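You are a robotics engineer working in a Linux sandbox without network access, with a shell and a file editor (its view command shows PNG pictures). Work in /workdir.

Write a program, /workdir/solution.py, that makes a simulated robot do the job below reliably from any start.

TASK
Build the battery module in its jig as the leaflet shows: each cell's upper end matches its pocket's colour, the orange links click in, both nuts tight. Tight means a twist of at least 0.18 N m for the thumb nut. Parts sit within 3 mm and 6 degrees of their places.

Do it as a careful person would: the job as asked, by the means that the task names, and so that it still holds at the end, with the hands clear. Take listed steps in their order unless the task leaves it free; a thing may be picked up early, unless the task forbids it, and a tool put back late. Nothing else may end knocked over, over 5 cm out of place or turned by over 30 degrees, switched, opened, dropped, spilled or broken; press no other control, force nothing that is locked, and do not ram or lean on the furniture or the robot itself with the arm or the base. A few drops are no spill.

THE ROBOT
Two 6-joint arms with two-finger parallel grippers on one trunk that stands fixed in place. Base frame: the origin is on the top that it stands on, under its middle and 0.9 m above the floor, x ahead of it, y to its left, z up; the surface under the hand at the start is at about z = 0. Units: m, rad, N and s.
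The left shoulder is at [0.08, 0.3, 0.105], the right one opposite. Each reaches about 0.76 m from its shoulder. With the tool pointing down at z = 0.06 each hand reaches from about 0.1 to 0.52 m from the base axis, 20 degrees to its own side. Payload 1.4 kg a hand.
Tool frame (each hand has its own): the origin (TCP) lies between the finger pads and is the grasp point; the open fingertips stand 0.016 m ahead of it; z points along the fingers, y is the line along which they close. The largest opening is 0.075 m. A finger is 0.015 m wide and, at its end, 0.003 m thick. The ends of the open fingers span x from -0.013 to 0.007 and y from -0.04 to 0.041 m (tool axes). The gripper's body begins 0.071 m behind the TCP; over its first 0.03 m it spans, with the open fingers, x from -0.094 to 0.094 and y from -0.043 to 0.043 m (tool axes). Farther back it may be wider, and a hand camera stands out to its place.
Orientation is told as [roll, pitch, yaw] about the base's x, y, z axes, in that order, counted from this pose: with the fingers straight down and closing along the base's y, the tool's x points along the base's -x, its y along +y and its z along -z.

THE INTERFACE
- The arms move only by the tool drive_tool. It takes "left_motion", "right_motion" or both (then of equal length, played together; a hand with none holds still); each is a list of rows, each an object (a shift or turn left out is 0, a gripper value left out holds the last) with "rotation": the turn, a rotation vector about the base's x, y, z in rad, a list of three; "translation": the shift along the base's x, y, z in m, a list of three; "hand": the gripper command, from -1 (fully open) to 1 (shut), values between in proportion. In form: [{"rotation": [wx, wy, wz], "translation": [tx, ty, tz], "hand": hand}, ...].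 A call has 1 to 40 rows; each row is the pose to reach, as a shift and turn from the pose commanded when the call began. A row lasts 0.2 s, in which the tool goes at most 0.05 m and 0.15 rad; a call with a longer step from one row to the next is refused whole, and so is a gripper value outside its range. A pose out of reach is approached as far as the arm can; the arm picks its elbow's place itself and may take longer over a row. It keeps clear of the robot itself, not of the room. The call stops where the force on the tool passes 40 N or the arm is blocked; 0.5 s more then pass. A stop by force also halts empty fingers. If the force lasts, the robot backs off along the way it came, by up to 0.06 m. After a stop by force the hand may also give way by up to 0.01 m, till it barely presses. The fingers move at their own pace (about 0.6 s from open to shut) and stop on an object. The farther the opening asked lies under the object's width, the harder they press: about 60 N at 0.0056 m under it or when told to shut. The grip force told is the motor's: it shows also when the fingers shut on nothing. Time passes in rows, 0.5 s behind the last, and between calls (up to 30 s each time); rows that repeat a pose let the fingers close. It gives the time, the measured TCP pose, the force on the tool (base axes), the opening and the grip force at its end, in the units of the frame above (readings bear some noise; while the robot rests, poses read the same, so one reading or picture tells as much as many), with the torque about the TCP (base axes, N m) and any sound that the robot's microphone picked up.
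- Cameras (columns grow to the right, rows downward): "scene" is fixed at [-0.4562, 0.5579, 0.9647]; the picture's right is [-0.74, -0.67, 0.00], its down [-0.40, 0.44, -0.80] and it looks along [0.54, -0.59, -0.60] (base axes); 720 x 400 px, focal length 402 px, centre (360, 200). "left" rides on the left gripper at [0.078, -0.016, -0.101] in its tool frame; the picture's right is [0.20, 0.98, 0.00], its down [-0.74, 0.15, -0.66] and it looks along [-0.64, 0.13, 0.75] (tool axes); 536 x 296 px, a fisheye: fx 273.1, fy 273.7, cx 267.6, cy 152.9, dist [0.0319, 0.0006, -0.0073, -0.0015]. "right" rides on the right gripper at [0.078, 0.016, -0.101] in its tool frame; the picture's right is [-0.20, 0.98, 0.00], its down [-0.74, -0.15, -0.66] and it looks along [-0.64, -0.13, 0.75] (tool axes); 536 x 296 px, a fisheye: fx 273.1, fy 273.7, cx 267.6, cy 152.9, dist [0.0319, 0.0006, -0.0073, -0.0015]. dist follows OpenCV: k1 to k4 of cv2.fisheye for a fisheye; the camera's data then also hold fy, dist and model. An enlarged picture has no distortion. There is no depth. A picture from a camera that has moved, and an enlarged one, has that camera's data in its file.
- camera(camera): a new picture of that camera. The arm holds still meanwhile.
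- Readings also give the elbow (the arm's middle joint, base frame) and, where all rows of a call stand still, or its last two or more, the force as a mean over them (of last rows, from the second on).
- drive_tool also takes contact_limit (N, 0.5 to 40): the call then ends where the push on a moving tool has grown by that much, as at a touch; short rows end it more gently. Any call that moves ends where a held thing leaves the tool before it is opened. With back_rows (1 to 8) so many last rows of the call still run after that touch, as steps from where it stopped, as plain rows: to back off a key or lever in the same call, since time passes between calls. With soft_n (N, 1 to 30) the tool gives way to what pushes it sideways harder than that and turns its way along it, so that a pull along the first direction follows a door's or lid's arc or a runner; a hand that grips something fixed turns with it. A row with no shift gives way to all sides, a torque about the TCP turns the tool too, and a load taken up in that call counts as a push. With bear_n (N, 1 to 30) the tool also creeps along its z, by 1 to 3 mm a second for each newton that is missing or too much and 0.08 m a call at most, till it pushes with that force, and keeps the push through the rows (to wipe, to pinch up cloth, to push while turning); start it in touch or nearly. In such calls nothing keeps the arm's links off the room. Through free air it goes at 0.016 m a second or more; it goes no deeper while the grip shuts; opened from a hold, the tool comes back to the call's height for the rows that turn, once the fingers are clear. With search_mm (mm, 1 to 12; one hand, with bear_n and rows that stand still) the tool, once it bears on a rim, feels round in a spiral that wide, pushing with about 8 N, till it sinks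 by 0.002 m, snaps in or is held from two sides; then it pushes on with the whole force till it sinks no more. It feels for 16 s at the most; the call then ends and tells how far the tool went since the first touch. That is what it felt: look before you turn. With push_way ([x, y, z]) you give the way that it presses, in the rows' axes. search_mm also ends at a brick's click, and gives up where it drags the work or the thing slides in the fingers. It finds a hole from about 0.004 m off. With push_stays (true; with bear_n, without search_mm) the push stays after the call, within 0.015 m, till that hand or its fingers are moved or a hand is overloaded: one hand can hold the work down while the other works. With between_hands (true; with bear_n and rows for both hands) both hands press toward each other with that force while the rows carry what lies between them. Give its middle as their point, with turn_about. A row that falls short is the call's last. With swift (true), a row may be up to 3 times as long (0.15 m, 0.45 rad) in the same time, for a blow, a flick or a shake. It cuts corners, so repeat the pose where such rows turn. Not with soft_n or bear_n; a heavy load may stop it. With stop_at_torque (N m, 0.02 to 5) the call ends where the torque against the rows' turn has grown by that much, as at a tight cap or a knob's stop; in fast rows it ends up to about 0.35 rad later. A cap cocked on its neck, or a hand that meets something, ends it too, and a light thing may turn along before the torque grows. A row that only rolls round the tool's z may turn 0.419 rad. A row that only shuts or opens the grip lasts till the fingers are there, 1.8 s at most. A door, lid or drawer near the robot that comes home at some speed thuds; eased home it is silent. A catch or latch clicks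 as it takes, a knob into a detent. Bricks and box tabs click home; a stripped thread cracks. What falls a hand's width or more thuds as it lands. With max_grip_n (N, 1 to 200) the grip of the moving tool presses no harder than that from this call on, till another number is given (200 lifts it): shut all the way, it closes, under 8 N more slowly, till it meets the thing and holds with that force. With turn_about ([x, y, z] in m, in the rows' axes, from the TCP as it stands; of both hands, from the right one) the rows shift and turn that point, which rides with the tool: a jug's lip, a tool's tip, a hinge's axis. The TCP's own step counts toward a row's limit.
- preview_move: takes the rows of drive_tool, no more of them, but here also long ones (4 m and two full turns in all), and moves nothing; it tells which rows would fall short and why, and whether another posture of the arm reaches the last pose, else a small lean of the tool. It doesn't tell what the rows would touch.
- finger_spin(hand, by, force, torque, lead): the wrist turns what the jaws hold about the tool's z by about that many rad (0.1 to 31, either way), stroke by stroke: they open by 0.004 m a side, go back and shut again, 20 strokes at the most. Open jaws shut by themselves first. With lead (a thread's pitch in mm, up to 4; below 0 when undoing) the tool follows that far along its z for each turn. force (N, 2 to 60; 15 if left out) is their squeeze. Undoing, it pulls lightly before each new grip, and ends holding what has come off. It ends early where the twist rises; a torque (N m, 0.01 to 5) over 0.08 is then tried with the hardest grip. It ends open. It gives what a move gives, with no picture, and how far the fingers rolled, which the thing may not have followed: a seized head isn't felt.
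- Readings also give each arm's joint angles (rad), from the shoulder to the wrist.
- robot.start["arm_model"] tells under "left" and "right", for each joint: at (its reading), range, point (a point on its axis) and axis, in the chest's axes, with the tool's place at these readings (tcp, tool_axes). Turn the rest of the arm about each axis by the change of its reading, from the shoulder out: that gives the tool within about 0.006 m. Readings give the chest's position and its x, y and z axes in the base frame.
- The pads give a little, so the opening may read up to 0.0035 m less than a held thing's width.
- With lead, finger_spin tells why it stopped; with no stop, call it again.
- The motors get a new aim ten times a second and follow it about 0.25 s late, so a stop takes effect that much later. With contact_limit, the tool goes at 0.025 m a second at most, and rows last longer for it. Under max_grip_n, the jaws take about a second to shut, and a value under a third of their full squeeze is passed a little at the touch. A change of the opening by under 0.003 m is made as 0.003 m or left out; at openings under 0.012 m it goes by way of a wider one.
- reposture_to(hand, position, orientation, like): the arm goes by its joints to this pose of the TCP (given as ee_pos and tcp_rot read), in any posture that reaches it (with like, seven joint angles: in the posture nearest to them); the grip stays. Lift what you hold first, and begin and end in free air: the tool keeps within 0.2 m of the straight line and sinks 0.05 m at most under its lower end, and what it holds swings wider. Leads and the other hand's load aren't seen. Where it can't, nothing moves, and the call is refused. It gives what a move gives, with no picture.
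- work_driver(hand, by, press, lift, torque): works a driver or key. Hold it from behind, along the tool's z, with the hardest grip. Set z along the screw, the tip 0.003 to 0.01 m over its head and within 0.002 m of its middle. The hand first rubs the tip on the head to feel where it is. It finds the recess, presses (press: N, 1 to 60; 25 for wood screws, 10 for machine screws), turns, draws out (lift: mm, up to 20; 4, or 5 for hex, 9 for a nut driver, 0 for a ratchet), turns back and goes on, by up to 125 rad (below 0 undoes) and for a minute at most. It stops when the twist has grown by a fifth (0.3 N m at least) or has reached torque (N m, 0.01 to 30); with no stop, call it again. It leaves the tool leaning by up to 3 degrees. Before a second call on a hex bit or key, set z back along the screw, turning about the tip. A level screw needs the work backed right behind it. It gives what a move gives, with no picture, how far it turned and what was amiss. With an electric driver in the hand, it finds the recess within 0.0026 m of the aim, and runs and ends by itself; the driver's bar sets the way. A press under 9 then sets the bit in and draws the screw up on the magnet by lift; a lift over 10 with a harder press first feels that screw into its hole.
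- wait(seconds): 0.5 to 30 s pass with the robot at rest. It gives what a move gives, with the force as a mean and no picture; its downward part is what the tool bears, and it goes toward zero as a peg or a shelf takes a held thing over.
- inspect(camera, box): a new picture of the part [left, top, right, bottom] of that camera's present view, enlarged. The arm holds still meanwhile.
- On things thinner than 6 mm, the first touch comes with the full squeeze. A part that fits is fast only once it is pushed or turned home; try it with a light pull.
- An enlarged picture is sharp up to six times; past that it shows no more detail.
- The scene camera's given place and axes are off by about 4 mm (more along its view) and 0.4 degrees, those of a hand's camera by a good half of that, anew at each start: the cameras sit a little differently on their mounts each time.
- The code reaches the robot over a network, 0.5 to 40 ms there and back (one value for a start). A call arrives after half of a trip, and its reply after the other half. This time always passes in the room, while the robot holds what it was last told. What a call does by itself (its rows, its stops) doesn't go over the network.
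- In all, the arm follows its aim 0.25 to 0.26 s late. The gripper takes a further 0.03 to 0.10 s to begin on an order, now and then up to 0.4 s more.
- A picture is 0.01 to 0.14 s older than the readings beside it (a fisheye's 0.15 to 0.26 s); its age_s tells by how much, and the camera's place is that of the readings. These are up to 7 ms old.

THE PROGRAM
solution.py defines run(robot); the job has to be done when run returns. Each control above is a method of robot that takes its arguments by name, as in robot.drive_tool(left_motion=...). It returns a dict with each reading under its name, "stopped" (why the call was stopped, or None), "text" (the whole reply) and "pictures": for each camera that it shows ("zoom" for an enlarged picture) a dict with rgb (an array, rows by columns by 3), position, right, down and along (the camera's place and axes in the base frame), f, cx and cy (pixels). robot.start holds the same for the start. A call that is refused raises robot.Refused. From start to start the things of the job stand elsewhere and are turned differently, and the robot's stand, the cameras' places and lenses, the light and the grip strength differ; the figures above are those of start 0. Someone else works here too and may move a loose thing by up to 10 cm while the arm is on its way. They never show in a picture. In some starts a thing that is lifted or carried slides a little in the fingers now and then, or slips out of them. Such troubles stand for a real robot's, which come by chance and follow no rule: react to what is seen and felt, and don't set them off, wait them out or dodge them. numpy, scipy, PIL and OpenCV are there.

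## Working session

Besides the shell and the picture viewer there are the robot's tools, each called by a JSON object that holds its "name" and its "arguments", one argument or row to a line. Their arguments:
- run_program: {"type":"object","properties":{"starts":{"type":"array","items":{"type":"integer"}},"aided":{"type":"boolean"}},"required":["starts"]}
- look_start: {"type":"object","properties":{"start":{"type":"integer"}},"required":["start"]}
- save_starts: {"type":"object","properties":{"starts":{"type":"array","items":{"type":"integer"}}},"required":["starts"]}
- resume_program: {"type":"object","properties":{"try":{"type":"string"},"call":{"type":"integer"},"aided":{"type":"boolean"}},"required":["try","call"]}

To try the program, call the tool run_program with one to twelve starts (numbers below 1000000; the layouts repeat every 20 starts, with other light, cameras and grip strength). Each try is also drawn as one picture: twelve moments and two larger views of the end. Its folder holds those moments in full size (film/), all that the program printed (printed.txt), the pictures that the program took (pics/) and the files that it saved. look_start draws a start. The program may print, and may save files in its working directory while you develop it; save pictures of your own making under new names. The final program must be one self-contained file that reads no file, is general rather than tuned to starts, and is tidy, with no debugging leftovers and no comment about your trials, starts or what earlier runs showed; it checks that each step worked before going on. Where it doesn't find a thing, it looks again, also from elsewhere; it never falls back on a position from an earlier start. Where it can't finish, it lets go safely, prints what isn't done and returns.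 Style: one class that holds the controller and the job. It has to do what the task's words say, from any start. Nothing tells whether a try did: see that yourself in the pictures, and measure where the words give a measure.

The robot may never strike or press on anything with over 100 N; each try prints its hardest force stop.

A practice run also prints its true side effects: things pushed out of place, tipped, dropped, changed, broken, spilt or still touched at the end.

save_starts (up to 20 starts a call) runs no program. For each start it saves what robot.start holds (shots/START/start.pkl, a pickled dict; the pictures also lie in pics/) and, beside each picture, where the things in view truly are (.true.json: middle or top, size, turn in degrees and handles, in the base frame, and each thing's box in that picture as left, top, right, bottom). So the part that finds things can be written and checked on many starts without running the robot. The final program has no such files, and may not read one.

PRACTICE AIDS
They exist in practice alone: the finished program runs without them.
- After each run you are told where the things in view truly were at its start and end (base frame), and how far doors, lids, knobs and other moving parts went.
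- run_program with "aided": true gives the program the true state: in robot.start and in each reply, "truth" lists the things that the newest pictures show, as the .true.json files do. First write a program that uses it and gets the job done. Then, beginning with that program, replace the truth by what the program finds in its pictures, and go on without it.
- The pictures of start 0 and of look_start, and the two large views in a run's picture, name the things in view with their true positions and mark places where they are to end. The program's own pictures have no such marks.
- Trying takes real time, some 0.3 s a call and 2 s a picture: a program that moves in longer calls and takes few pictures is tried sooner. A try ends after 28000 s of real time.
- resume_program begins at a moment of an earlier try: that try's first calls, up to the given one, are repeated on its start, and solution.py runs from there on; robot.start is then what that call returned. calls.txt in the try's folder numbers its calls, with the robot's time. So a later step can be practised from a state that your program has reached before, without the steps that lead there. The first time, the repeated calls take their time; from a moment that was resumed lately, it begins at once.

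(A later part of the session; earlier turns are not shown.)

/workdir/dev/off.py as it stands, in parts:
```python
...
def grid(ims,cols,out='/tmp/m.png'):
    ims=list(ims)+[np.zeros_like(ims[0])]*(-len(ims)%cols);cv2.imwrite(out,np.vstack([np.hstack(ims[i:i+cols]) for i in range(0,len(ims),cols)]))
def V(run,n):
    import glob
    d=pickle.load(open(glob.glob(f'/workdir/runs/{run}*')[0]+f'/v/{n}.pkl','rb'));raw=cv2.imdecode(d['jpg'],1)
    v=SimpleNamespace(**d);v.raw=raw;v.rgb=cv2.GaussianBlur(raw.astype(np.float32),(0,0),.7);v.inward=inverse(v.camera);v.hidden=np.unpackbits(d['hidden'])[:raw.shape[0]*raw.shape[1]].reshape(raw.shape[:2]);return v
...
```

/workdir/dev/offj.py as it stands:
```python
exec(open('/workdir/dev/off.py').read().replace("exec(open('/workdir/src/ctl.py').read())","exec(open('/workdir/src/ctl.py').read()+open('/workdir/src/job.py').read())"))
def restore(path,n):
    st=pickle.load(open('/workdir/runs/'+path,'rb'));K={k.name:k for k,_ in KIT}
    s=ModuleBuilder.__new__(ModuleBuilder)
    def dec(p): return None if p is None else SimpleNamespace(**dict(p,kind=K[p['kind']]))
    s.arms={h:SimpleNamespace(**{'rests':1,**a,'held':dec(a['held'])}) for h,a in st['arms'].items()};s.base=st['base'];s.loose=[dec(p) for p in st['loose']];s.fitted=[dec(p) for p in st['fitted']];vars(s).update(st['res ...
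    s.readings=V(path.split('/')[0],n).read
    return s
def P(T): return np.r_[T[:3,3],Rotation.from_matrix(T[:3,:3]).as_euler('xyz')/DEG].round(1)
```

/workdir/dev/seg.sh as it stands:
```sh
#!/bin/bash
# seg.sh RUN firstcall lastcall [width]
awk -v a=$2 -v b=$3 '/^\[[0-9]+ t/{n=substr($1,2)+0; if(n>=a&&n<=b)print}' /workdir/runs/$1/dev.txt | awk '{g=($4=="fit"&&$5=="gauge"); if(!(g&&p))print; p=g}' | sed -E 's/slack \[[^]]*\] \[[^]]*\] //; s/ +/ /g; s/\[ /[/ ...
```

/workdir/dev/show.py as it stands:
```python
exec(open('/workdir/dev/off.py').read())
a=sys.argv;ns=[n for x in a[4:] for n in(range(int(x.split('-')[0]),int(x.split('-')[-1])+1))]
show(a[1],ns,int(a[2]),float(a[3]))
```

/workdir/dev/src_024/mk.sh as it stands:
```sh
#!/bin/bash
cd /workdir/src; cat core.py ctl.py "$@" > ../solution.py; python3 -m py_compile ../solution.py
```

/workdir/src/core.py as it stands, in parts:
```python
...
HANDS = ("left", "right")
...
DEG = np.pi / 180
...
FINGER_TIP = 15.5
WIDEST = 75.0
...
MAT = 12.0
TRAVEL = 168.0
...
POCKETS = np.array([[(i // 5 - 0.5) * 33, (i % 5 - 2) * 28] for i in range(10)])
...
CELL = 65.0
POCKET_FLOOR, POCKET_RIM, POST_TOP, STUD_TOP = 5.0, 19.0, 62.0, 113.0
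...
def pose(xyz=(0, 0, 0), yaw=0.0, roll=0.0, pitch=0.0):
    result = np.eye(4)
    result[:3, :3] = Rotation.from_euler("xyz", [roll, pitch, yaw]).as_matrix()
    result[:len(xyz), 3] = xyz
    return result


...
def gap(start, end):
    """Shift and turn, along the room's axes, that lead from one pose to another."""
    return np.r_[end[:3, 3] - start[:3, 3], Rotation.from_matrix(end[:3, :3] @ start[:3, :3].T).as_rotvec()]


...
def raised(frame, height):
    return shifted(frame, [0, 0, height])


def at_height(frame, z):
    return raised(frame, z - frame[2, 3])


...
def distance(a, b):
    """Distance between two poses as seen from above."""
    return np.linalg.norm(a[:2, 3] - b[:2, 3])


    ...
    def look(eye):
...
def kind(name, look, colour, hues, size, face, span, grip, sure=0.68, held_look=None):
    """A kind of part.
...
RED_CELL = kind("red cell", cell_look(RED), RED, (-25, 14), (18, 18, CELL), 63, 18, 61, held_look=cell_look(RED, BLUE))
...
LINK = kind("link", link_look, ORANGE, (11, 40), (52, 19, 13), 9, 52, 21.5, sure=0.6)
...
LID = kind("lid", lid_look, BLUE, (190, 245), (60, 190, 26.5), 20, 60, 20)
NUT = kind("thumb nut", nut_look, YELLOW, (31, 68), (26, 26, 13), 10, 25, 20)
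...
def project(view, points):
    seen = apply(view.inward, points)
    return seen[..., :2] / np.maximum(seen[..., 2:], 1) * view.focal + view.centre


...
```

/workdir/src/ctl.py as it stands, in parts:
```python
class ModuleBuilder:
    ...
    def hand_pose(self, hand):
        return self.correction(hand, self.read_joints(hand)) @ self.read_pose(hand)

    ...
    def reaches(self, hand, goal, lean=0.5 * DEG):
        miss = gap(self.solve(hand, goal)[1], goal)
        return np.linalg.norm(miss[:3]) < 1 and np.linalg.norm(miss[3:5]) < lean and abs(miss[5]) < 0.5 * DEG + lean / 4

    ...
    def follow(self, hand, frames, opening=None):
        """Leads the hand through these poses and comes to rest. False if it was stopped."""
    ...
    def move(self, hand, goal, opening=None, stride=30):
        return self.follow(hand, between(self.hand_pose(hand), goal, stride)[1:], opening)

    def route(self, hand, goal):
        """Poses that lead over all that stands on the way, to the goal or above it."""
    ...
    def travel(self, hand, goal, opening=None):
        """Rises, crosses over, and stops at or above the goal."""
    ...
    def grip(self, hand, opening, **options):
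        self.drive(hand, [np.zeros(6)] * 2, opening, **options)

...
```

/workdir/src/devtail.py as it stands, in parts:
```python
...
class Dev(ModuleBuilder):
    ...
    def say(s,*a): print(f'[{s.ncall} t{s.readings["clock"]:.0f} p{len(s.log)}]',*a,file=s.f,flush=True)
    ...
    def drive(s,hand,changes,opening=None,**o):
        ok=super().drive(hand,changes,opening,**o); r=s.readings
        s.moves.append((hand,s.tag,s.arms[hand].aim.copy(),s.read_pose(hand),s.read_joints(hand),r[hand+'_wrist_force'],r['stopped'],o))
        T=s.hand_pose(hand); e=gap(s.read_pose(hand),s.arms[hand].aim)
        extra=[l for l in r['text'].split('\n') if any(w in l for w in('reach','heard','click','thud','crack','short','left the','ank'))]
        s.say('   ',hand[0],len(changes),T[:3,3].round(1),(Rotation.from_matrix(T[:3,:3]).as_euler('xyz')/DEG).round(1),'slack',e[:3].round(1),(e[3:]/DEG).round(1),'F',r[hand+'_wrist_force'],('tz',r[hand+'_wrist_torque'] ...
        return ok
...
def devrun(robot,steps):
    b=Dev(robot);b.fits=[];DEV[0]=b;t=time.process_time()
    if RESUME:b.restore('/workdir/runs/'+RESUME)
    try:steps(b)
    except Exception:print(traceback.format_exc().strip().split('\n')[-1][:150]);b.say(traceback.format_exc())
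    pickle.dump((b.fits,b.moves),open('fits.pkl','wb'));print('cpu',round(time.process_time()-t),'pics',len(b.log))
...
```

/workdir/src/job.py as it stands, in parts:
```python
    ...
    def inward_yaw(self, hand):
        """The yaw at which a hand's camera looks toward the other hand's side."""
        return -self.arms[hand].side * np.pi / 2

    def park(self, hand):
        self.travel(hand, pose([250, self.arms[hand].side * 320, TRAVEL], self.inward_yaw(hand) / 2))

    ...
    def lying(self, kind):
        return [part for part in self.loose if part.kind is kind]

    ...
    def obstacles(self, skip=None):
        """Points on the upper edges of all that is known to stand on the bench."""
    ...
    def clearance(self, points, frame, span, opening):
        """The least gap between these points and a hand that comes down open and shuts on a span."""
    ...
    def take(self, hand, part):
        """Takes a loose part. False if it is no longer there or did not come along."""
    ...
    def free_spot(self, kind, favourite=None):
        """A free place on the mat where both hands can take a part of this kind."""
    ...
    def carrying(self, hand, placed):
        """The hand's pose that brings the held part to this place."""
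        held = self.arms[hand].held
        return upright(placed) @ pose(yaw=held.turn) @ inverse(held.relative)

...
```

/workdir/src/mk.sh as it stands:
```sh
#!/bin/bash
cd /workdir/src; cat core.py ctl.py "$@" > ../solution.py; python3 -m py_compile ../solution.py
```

View /workdir/runs/025_start31/film.png

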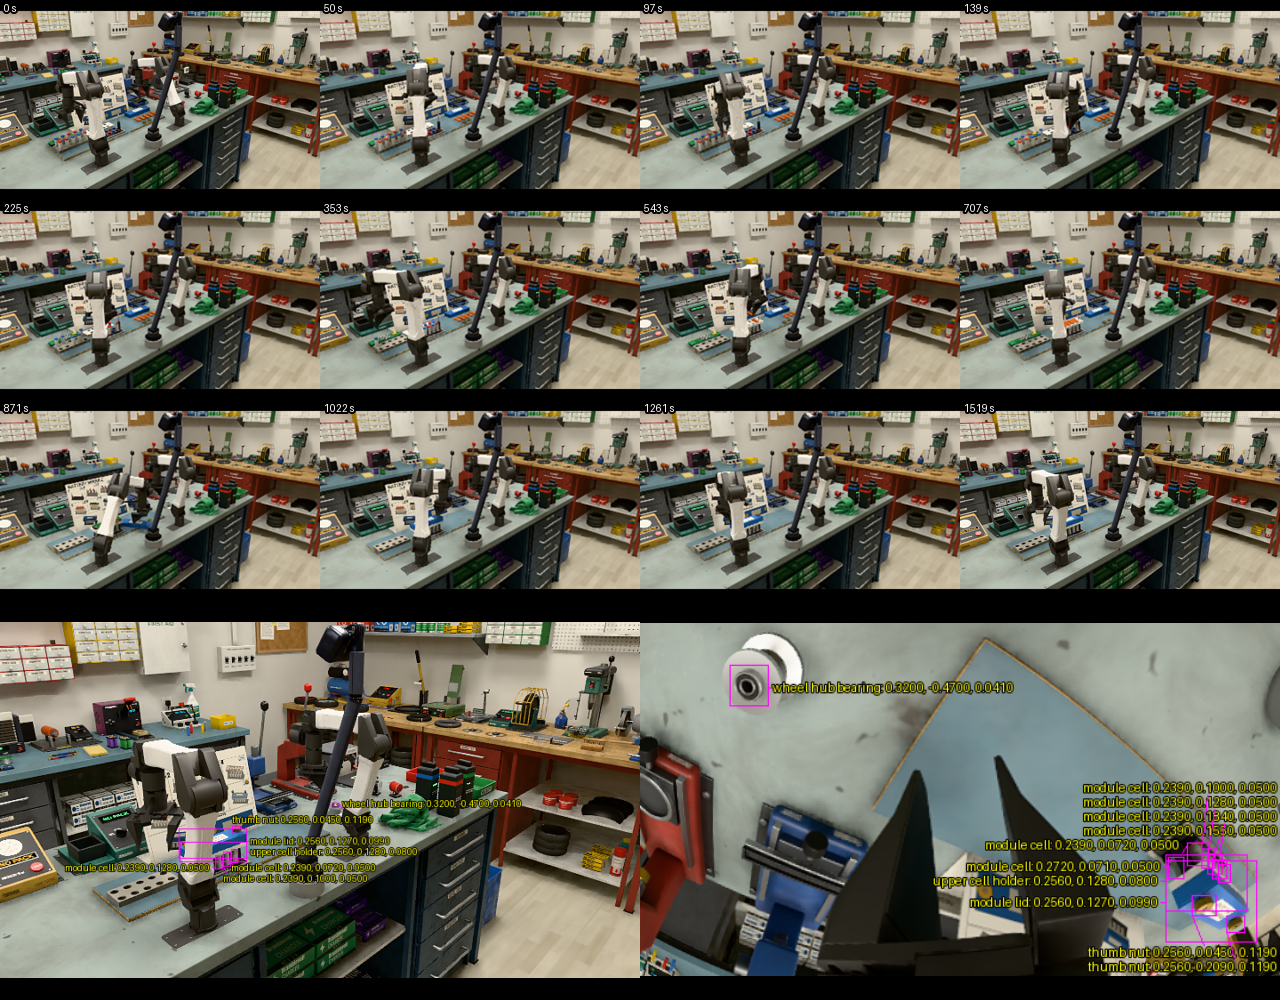

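```bash
cd /workdir; dev/seg.sh 025_start28 696 705 150; dev/seg.sh 025_start28 524 536 150; python3 dev/show.py 025_start28 3 0.9 164 165 126 127 128 129
```

```text
696 p165 fit track 68 1.0 d [-0.2 0.5 -0.2] [-0. 0. -0.]
697 p165 r 2 [227.2 -133.3 28.9] [0.4 0.6 93.] F [0.3, 0.2, 0.2] w 38.9 0.0 
698 p165 r 2 [228. -132.2 30.6] [0.1 0.2 92.9] F [2.5, 2.6, 1.1] w 38.9 0.1 
699 p165 r 2 [227.8 -132. 31.1] [-0.1 -0. 92.7] F [1.2, 0.1, 0.4] w 24.3 29.2 {'max_grip_n': 30} 
700 p165 r 6 [227.8 -132.7 59.5] [0.2 0.4 92.6] F [0.2, -0.4, -0.7] w 24.3 29.0 
700 p165 << take True
700 p165 >> set_down right
701 p165 r 3 [227.6 -133.5 67.1] [0.3 0.4 92.6] F [-0.9, -2.1, 0.2] w 24.3 29.3 
702 p165 r 12 [279.9 -38.9 127.9] [0.1 -0.3 30.3] F [-1.1, -1.7, -2.2] w 24.3 28.8 
703 p166 fit gauge 24 0.43 d [0.2 0.1 -0.6] [-0. 0.4 0.]
703 p166 noticed 
704 p166 r 5 [280.5 -39.8 47.4] [0.1 -0.3 29.9] F [0.1, 0.0, -0.6] w 24.3 29.0 
705 p166 r 6 [279.4 -39.9 31.2] [-0.1 -0.2 30.] F [0.0, 1.6, 1.7] w 24.3 28.5 
524 p127 l 2 [239.2 -73.9 34.3] [-0.2 0.1 -150.2] F [-0.1, 0.1, -0.8] w 66.5 0.1 
525 p127 l 2 [239.4 -74. 37.1] [0.1 -0.1 -150.2] F [0.0, 1.3, 0.7] w 51.2 28.3 {'max_grip_n': 30} 
526 p127 l 6 [239.4 -74.8 67.7] [-0.3 0.1 -150.3] F [0.5, 0.5, 0.0] w 51.2 29.1 
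526 p127 << take True
526 p127 >> insert_link
527 p127 l 4 [240.1 -74.7 122.6] [-0.1 0.1 -150.2] F [1.1, -2.9, 1.8] w 51.2 29.0 
528 p127 l 12 [258.2 157.1 163.5] [-0.2 -0. -89.5] F [-0.4, -1.0, 0.3] w 51.2 28.8 
529 p127 l 6 [256.8 158.3 113.] [-0.2 -0. -89.5] F [0.9, -1.3, 0.9] w 51.2 28.9 
530 p127 l 2 [257. 158.1 113.4] [-0. -0.2 -89.2] F [0.8, -2.0, -0.3] w 51.2 28.4 
531 p128 fit gauge 44 0.75 d [-0.1 -0.6 -1.8] [4.5 0.2 -0.1]
531 p128 fit refine_base 88 0.92 d [-0.3 0.8 -0.] [0. 0. -0.1]
532 p128 l 2 [257.7 161.7 115.1] [0.5 -4.2 -88.4] F [0.3, -0.4, 1.0] w 51.2 28.9 
533 p128 l 2 [256.9 161.6 113.4] [0.3 -4.6 -88.8] F [0.9, -0.4, 0.1] w 51.2 29.3 
534 p128 l 2 [256.8 161.3 115.6] [0.2 -5. -89.2] F [3.6, -3.0, 1.1] w 51.2 29.6 
535 p128 l 6 [256.9 160.5 108.] [0.4 -4.9 -89.4] F [0.3, 0.0, 2.7] w 51.2 29.2 
535 p128 LOWER True ('link', np.float64(-1.0))
535 p128 >> let_go
536 p128 l 2 [257.2 160.9 107.7] [0.4 -4.9 -89.4] F [-0.1, -1.2, 0.6] w 59.2 0.1 
```

View /tmp/m.png

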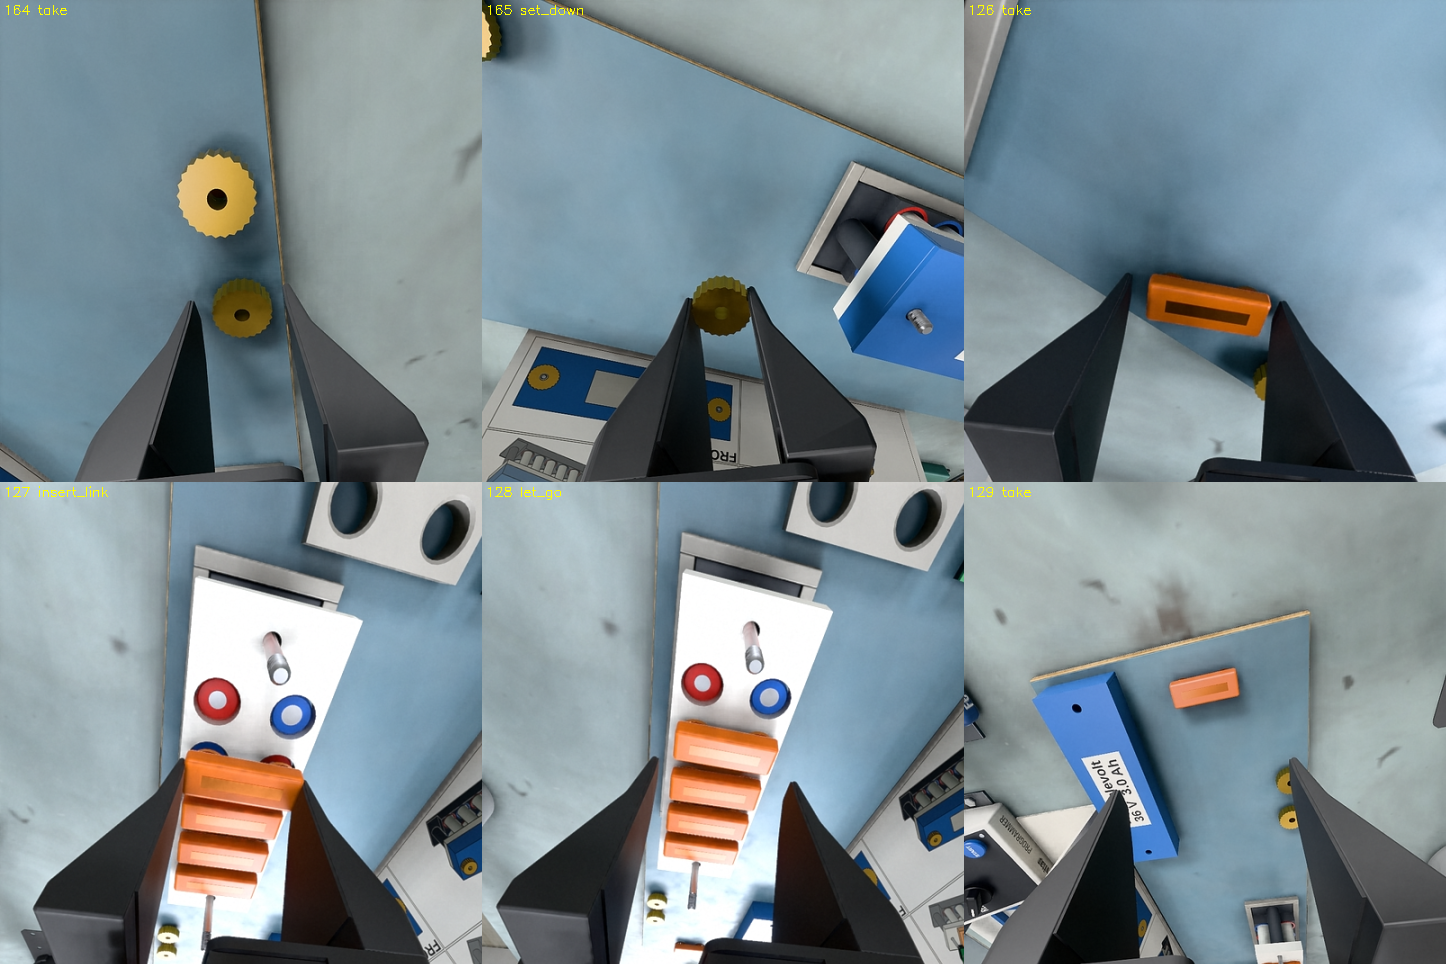

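```bash
cd /workdir; grep CHECKPOINT runs/025_start31/dev.txt; grep -E "^\[52[2-5] " runs/025_start28/dev.txt | cut -c1-170; cat > src/x3.py <<'E'
RESUME='025_start31/ck_survey.pkl'
def drop(b,h,part,goal,share):
    assert b.take(h,part)
    held=b.arms[h].held;held.turn=b.inward_yaw(h)*held.kind.round
    fr=b.route(h,b.carrying(h,goal))
    if share==0: b.grip(h,held.kind.span+5)
    else:
        b.move(h,fr[0]);k=max(1,int(share*len(fr)));b.follow(h,fr[1:k+1]) if k>1 else None
        step=gap(fr[min(k,len(fr)-2)],fr[min(k+1,len(fr)-1)]);b.drive(h,[step*.5,step,step*1.3],held.kind.span+6)
    b.arms[h].held=None;T=b.hand_pose(h);b.say('DROP',held.kind.name,T[:3,3],b.readings['text'][-200:].replace('\n',' '))
    b.move(h,at_height(T,max(T[2,3],175)),WIDEST);b.look(h)
def run(robot):
    def steps(b):
        for i,share in enumerate((0,.1,.35,.6,.9)):
            part=min(b.lying(RED_CELL),key=lambda p:distance(p.pose,b.base))
            drop(b,'left',part,b.base@pose([*POCKETS[2*i],POCKET_FLOOR+CELL+12]),share)
        for xy,q in (((270,330),0),((300,330),1),((260,130),0),((280,150),1),((240,40),1),((200,250),0)):
            b.travel('left',pose([*xy,TRAVEL],q*b.inward_yaw('left')));b.look('left')
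        b.park('left')
        for k,share in ((LINK,0),(LINK,.5),(NUT,0),(NUT,.6),(LID,.5)):
            part=min(b.lying(k),key=lambda p:distance(p.pose,b.base))
            drop(b,'right',part,raised(b.free_spot(k),45),share)
        b.park('right')
    devrun(robot,steps)
E
cd src; ./mk.sh job.py devtail.py x3.py
```

```text
[60 t87 p26] CHECKPOINT survey
[300 t379 p86] CHECKPOINT fit_cells
[330 t413 p95] CHECKPOINT fit_holder
[601 t792 p145] CHECKPOINT fit_links
[634 t831 p154] CHECKPOINT fit_board
[687 t896 p168] CHECKPOINT fit_lid
[1000 t1508 p217] CHECKPOINT fit_nuts
[522 t660 p126]     l 2 [239.1 -73.4  31.6] [  -0.2    0.1 -150.2] slack [0.8 0.2 2.4] [-0.5 -0.2  0.2] F [1.3, -0.6, -0.4]  w 66.5 0.0   
[523 t660 p127]   fit track 76 0.95 d [-0.3  0.2  0.4] [-0. -0.  0.]
[524 t661 p127]     l 2 [239.2 -73.9  34.3] [  -0.2    0.1 -150.2] slack [0.7 0.1 3.3] [-0.7 -0.2  0.3] F [-0.1, 0.1, -0.8]  w 66.5 0.1   
[525 t663 p127]     l 2 [239.4 -74.   37.1] [   0.1   -0.1 -150.2] slack [0.5 0.2 0.5] [-0.3 -0.2  0.3] F [0.0, 1.3, 0.7]  w 51.2 28.3 {'max_grip_n': 30}  
```

{"name": "resume_program", "arguments": {
  "try": "025_start31",
  "call": 60,
  "aided": true
}}

```text
start 31: the program ran to its end; ended at 287 s after 166 calls; force stops 0; side effects: none; picture: runs/026_start31/film.png
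truly, at the start (base frame, m): module cell middle [0.284, 0.401, 0.045], turned -90.0 degrees; module cell middle [0.284, 0.329, 0.045], turned -90.0 degrees; module cell middle [0.284, 0.365, 0.045], turned -90.0 degrees; module cell middle [0.284, 0.293, 0.045], turned -90.0 degrees; module cell middle [0.284, 0.257, 0.045], turned -90.0 degrees; module cell middle [0.328, 0.401, 0.045], turned -90.0 degrees; module cell middle [0.328, 0.329, 0.045], turned -90.0 degrees; module cell middle [0.328, 0.365, 0.045], turned -90.0 degrees; module cell middle [0.328, 0.293, 0.045], turned -90.0 degrees; module cell middle [0.328, 0.257, 0.045], turned -90.0 degrees; upper cell holder middle [0.356, 0.127, 0.018], turned -90.0 degrees; protection board middle [0.386, 0.329, 0.023], turned -90.0 degrees; module lid middle [0.382, -0.214, 0.026], turned -90.0 degrees; cell link middle [0.286, -0.132, 0.019], turned -90.0 degrees; cell link middle [0.286, -0.17, 0.019], turned -90.0 degrees; cell link middle [0.286, -0.208, 0.019], turned -90.0 degrees
truly, at the end (base frame, m): module cell middle [0.284, 0.401, 0.045], turned -90.0 degrees; module cell middle [0.284, 0.329, 0.045], turned -90.0 degrees; module cell middle [0.237, 0.138, 0.04], turned -62.0 degrees; module cell middle [0.284, 0.294, 0.045], turned -88.0 degrees; module cell middle [0.31, 0.198, 0.021], turned -170.0 degrees; module cell middle [0.328, 0.401, 0.045], turned -90.0 degrees; module cell middle [0.298, 0.163, 0.034], turned 20.0 degrees; module cell middle [0.328, 0.365, 0.045], turned -90.0 degrees; module cell middle [0.306, 0.282, 0.037], turned -73.0 degrees; module cell middle [0.328, 0.257, 0.045], turned -90.0 degrees; upper cell holder middle [0.356, 0.127, 0.018], turned -90.0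 degrees; protection board middle [0.386, 0.329, 0.023], turned -90.0 degrees; module lid middle [0.321, -0.119, 0.036], turned -124.0 degrees; cell link middle [0.285, -0.133, 0.019], turned -94.0 degrees; cell link middle [0.276, -0.09, 0.019], turned 76.0 degrees; cell link middle [0.286, -0.208, 0.019], turned -90.0 degrees
cpu 8 pics 46
```

```bash
cd /workdir; grep DROP runs/026_start31/dev.txt | cut -c1-90; L=$(grep DROP runs/026_start31/dev.txt | sed -E 's/.* p([0-9]+)\].*/\1/' | tr '\n' ' '); echo $L; python3 dev/show.py 026_start31 4 0.7 $L 20-25
```

```text
[71 t100 p3] DROP red cell [296.67 259.38  98.49] right_elbow: [0.0119, -0.302, 0.3598] le
[84 t115 p7] DROP red cell [328.15 266.96 176.46] 745] right_elbow: [0.0119, -0.302, 0.359
[98 t130 p11] DROP red cell [269.48 209.01 197.73]  [0.0119, -0.302, 0.3598] left joints a
[114 t149 p15] DROP red cell [301.17 162.3  199.6 ] right_elbow: [0.0119, -0.302, 0.3598] 
[133 t170 p19] DROP red cell [284.94 124.99 200.79]  [0.0119, -0.302, 0.3598] left joints 
[161 t211 p29] DROP link [ 301.67 -128.24   59.86] ight_elbow: [0.1059, -0.2569, 0.365] ri
[178 t230 p33] DROP link [272.97 -84.71 102.02] right_elbow: [0.1129, -0.243, 0.363] right
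[192 t245 p37] DROP thumb nut [ 239.12 -133.68   58.07] ight_elbow: [0.0718, -0.2849, 0.36
[207 t263 p41] DROP thumb nut [248.08 -75.84 104.87] right_elbow: [0.102, -0.247, 0.3651] 
[223 t282 p45] DROP lid [313.86 -94.32 155.34] right_elbow: [0.1369, -0.2329, 0.356] right
3 7 11 15 19 29 33 37 41 45
```

View /tmp/m.png

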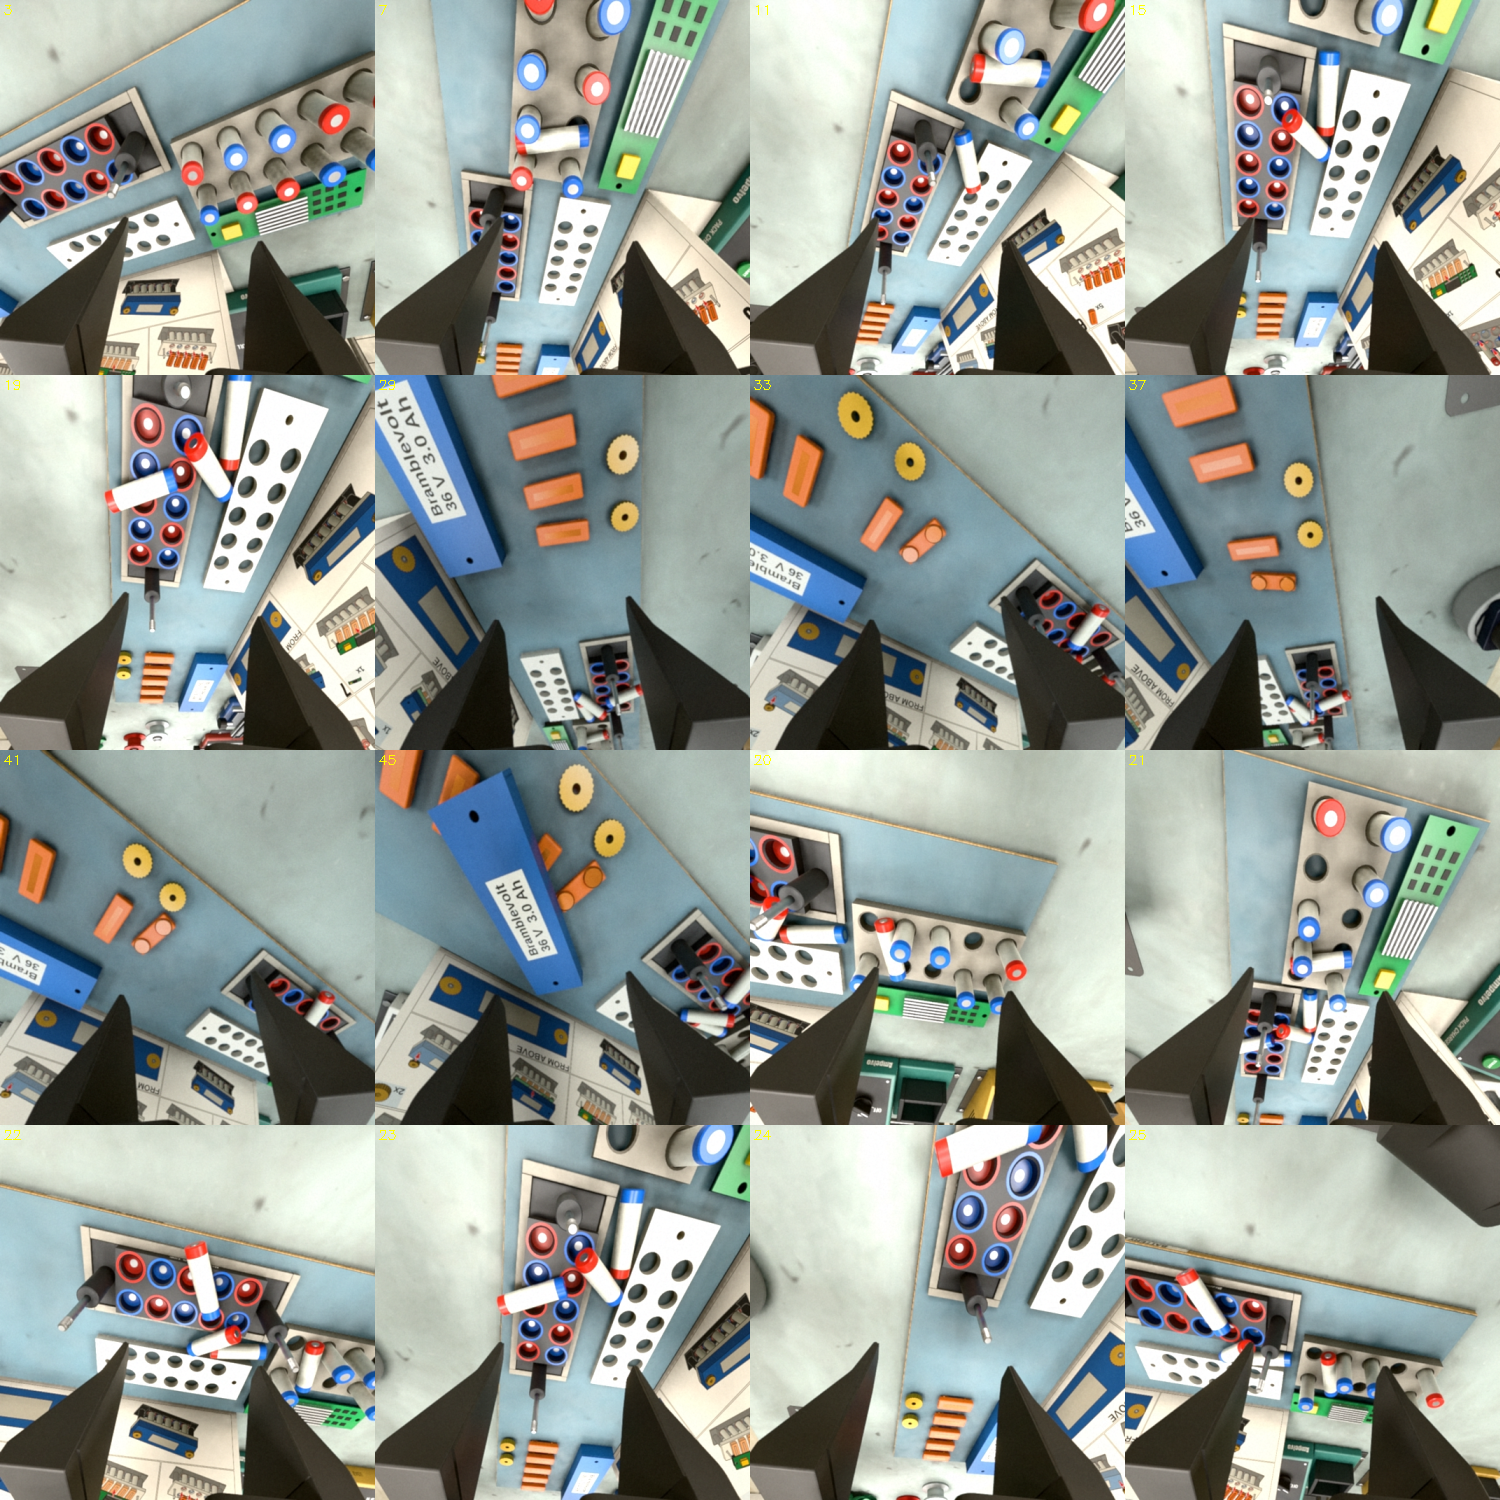

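```bash
cd /workdir; head -3 runs/026_start31/calls.txt | cut -c1-150; wc -l runs/026_start31/calls.txt; tail -2 runs/026_start31/calls.txt | cut -c1-150; cat > /tmp/t7.py <<'E'
exec(open('/workdir/dev/offj.py').read())
ims=[]
for n in (33,34,37,38,41,42,45):
    v=V('026_start31',n);c=project(v,np.array([[282,-92,22.]]))[0].astype(int)
    im=cv2.copyMakeBorder(v.raw[...,::-1].copy(),99,99,99,99,0)[c[1]+99-60:c[1]+99+60,c[0]+99-60:c[0]+99+60];ims.append(cv2.resize(im,None,fx=3,fy=3,interpolation=cv2.INTER_CUBIC))
grid(ims,4)
for t in V('026_start31',41).truth: 
    if 'link' in t['name']: print(t)
E
python3 /tmp/t7.py
```

```text
1 1.1 s drive_tool
2 2.5 s drive_tool
3 2.5 s inspect
226 runs/026_start31/calls.txt
225 283.7 s inspect
226 286.6 s drive_tool
{'name': 'cell link', 'centre': [0.285, -0.133, 0.019], 'size': [0.019, 0.052, 0.013], 'yaw': -94.0, 'tilt': 0, 'foot_top_z': [0.012, 0.025]}
{'name': 'cell link', 'centre': [0.276, -0.09, 0.019], 'size': [0.019, 0.052, 0.013], 'yaw': 76.0, 'tilt': 180, 'foot_top_z': [0.012, 0.025]}
{'name': 'cell link', 'centre': [0.286, -0.208, 0.019], 'size': [0.019, 0.052, 0.013], 'yaw': -90.0, 'tilt': 0, 'foot_top_z': [0.012, 0.025]}
```

View /tmp/m.png

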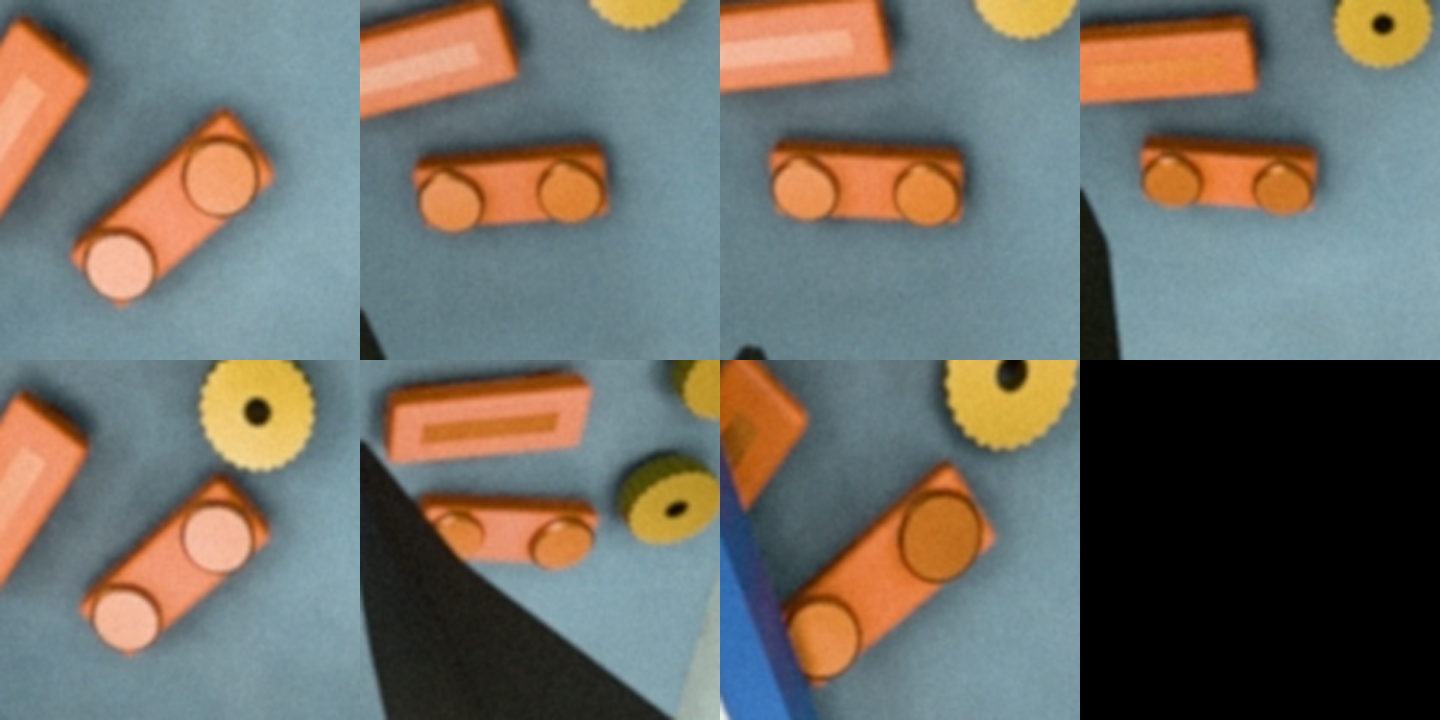

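```bash
cd /workdir; cat > /tmp/t8.py <<'E'
exec(open('/workdir/dev/offj.py').read())
b=restore('025_start31/ck_survey.pkl',25)
print([(p.kind.name[:3],p.pose[:2,3].round()) for p in b.loose if p.pose[1,3]<200],b.base[:2,3])
pts=b.obstacles()
def hold(y,z,lean): return pose([0,y,z],roll=-lean*DEG)@pose([0,0,FINGER_TIP],np.pi/2)
for hand in HANDS:
  print(hand)
  for y in range(-80,-9,10):
    row=[]
    for x in (230,250,270,290):
      ok=[]
      for d in range(-60,61,10):
        S=pose([x,y,MAT],(d-90)*DEG)
        F=[S@hold(0,5.5,35),S@hold(0,53,-55),S@hold(0,9.5,-40)]
        if min(b.clearance(pts,f,18,40) for f in F)>6 and np.linalg.norm(pts[:,:2]-[x,y],axis=1).min()>38 and all(b.reaches(hand,f,2*DEG) for f in F): ok.append(d)
      row.append(f'{ok[0] if ok else ""}..{ok[-1] if ok else ""}'.ljust(10))
    print(y,*row)
E
python3 /tmp/t8.py
```

```text
[('upp', array([370., 131.])), ('lin', array([ 301., -247.])), ('lin', array([ 301., -285.])), ('lin', array([ 300., -210.])), ('thu', array([ 239., -187.])), ('lin', array([ 300., -173.])), ('lin', array([ 300., -136.])), ('thu', array([ 238., -141.])), ('lid', array([ 397., -215.]))] [270.62 128.03]
left
-80 ..         20..20     20..20     ..        
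-70 20..20     20..20     20..20     ..        
-60 10..10     ..         20..20     ..        
-50 10..10     ..         20..20     ..        
-40 ..         ..         ..         ..        
-30 ..         ..         ..         ..        
-20 ..         ..         ..         ..        
-10 ..         ..         ..         ..        
right
-80 0..20      10..20     10..10     ..        
-70 -10..20    10..10     10..10     ..        
-60 -20..10    0..10      0..0       0..0      
-50 -20..10    0..10      0..0       ..        
-40 -20..0     -20..0     -10..0     -10..-10  
-30 -20..-10   -20..0     -10..0     -10..-10  
-20 ..         ..         ..         ..        
-10 ..         ..         ..         ..        
```

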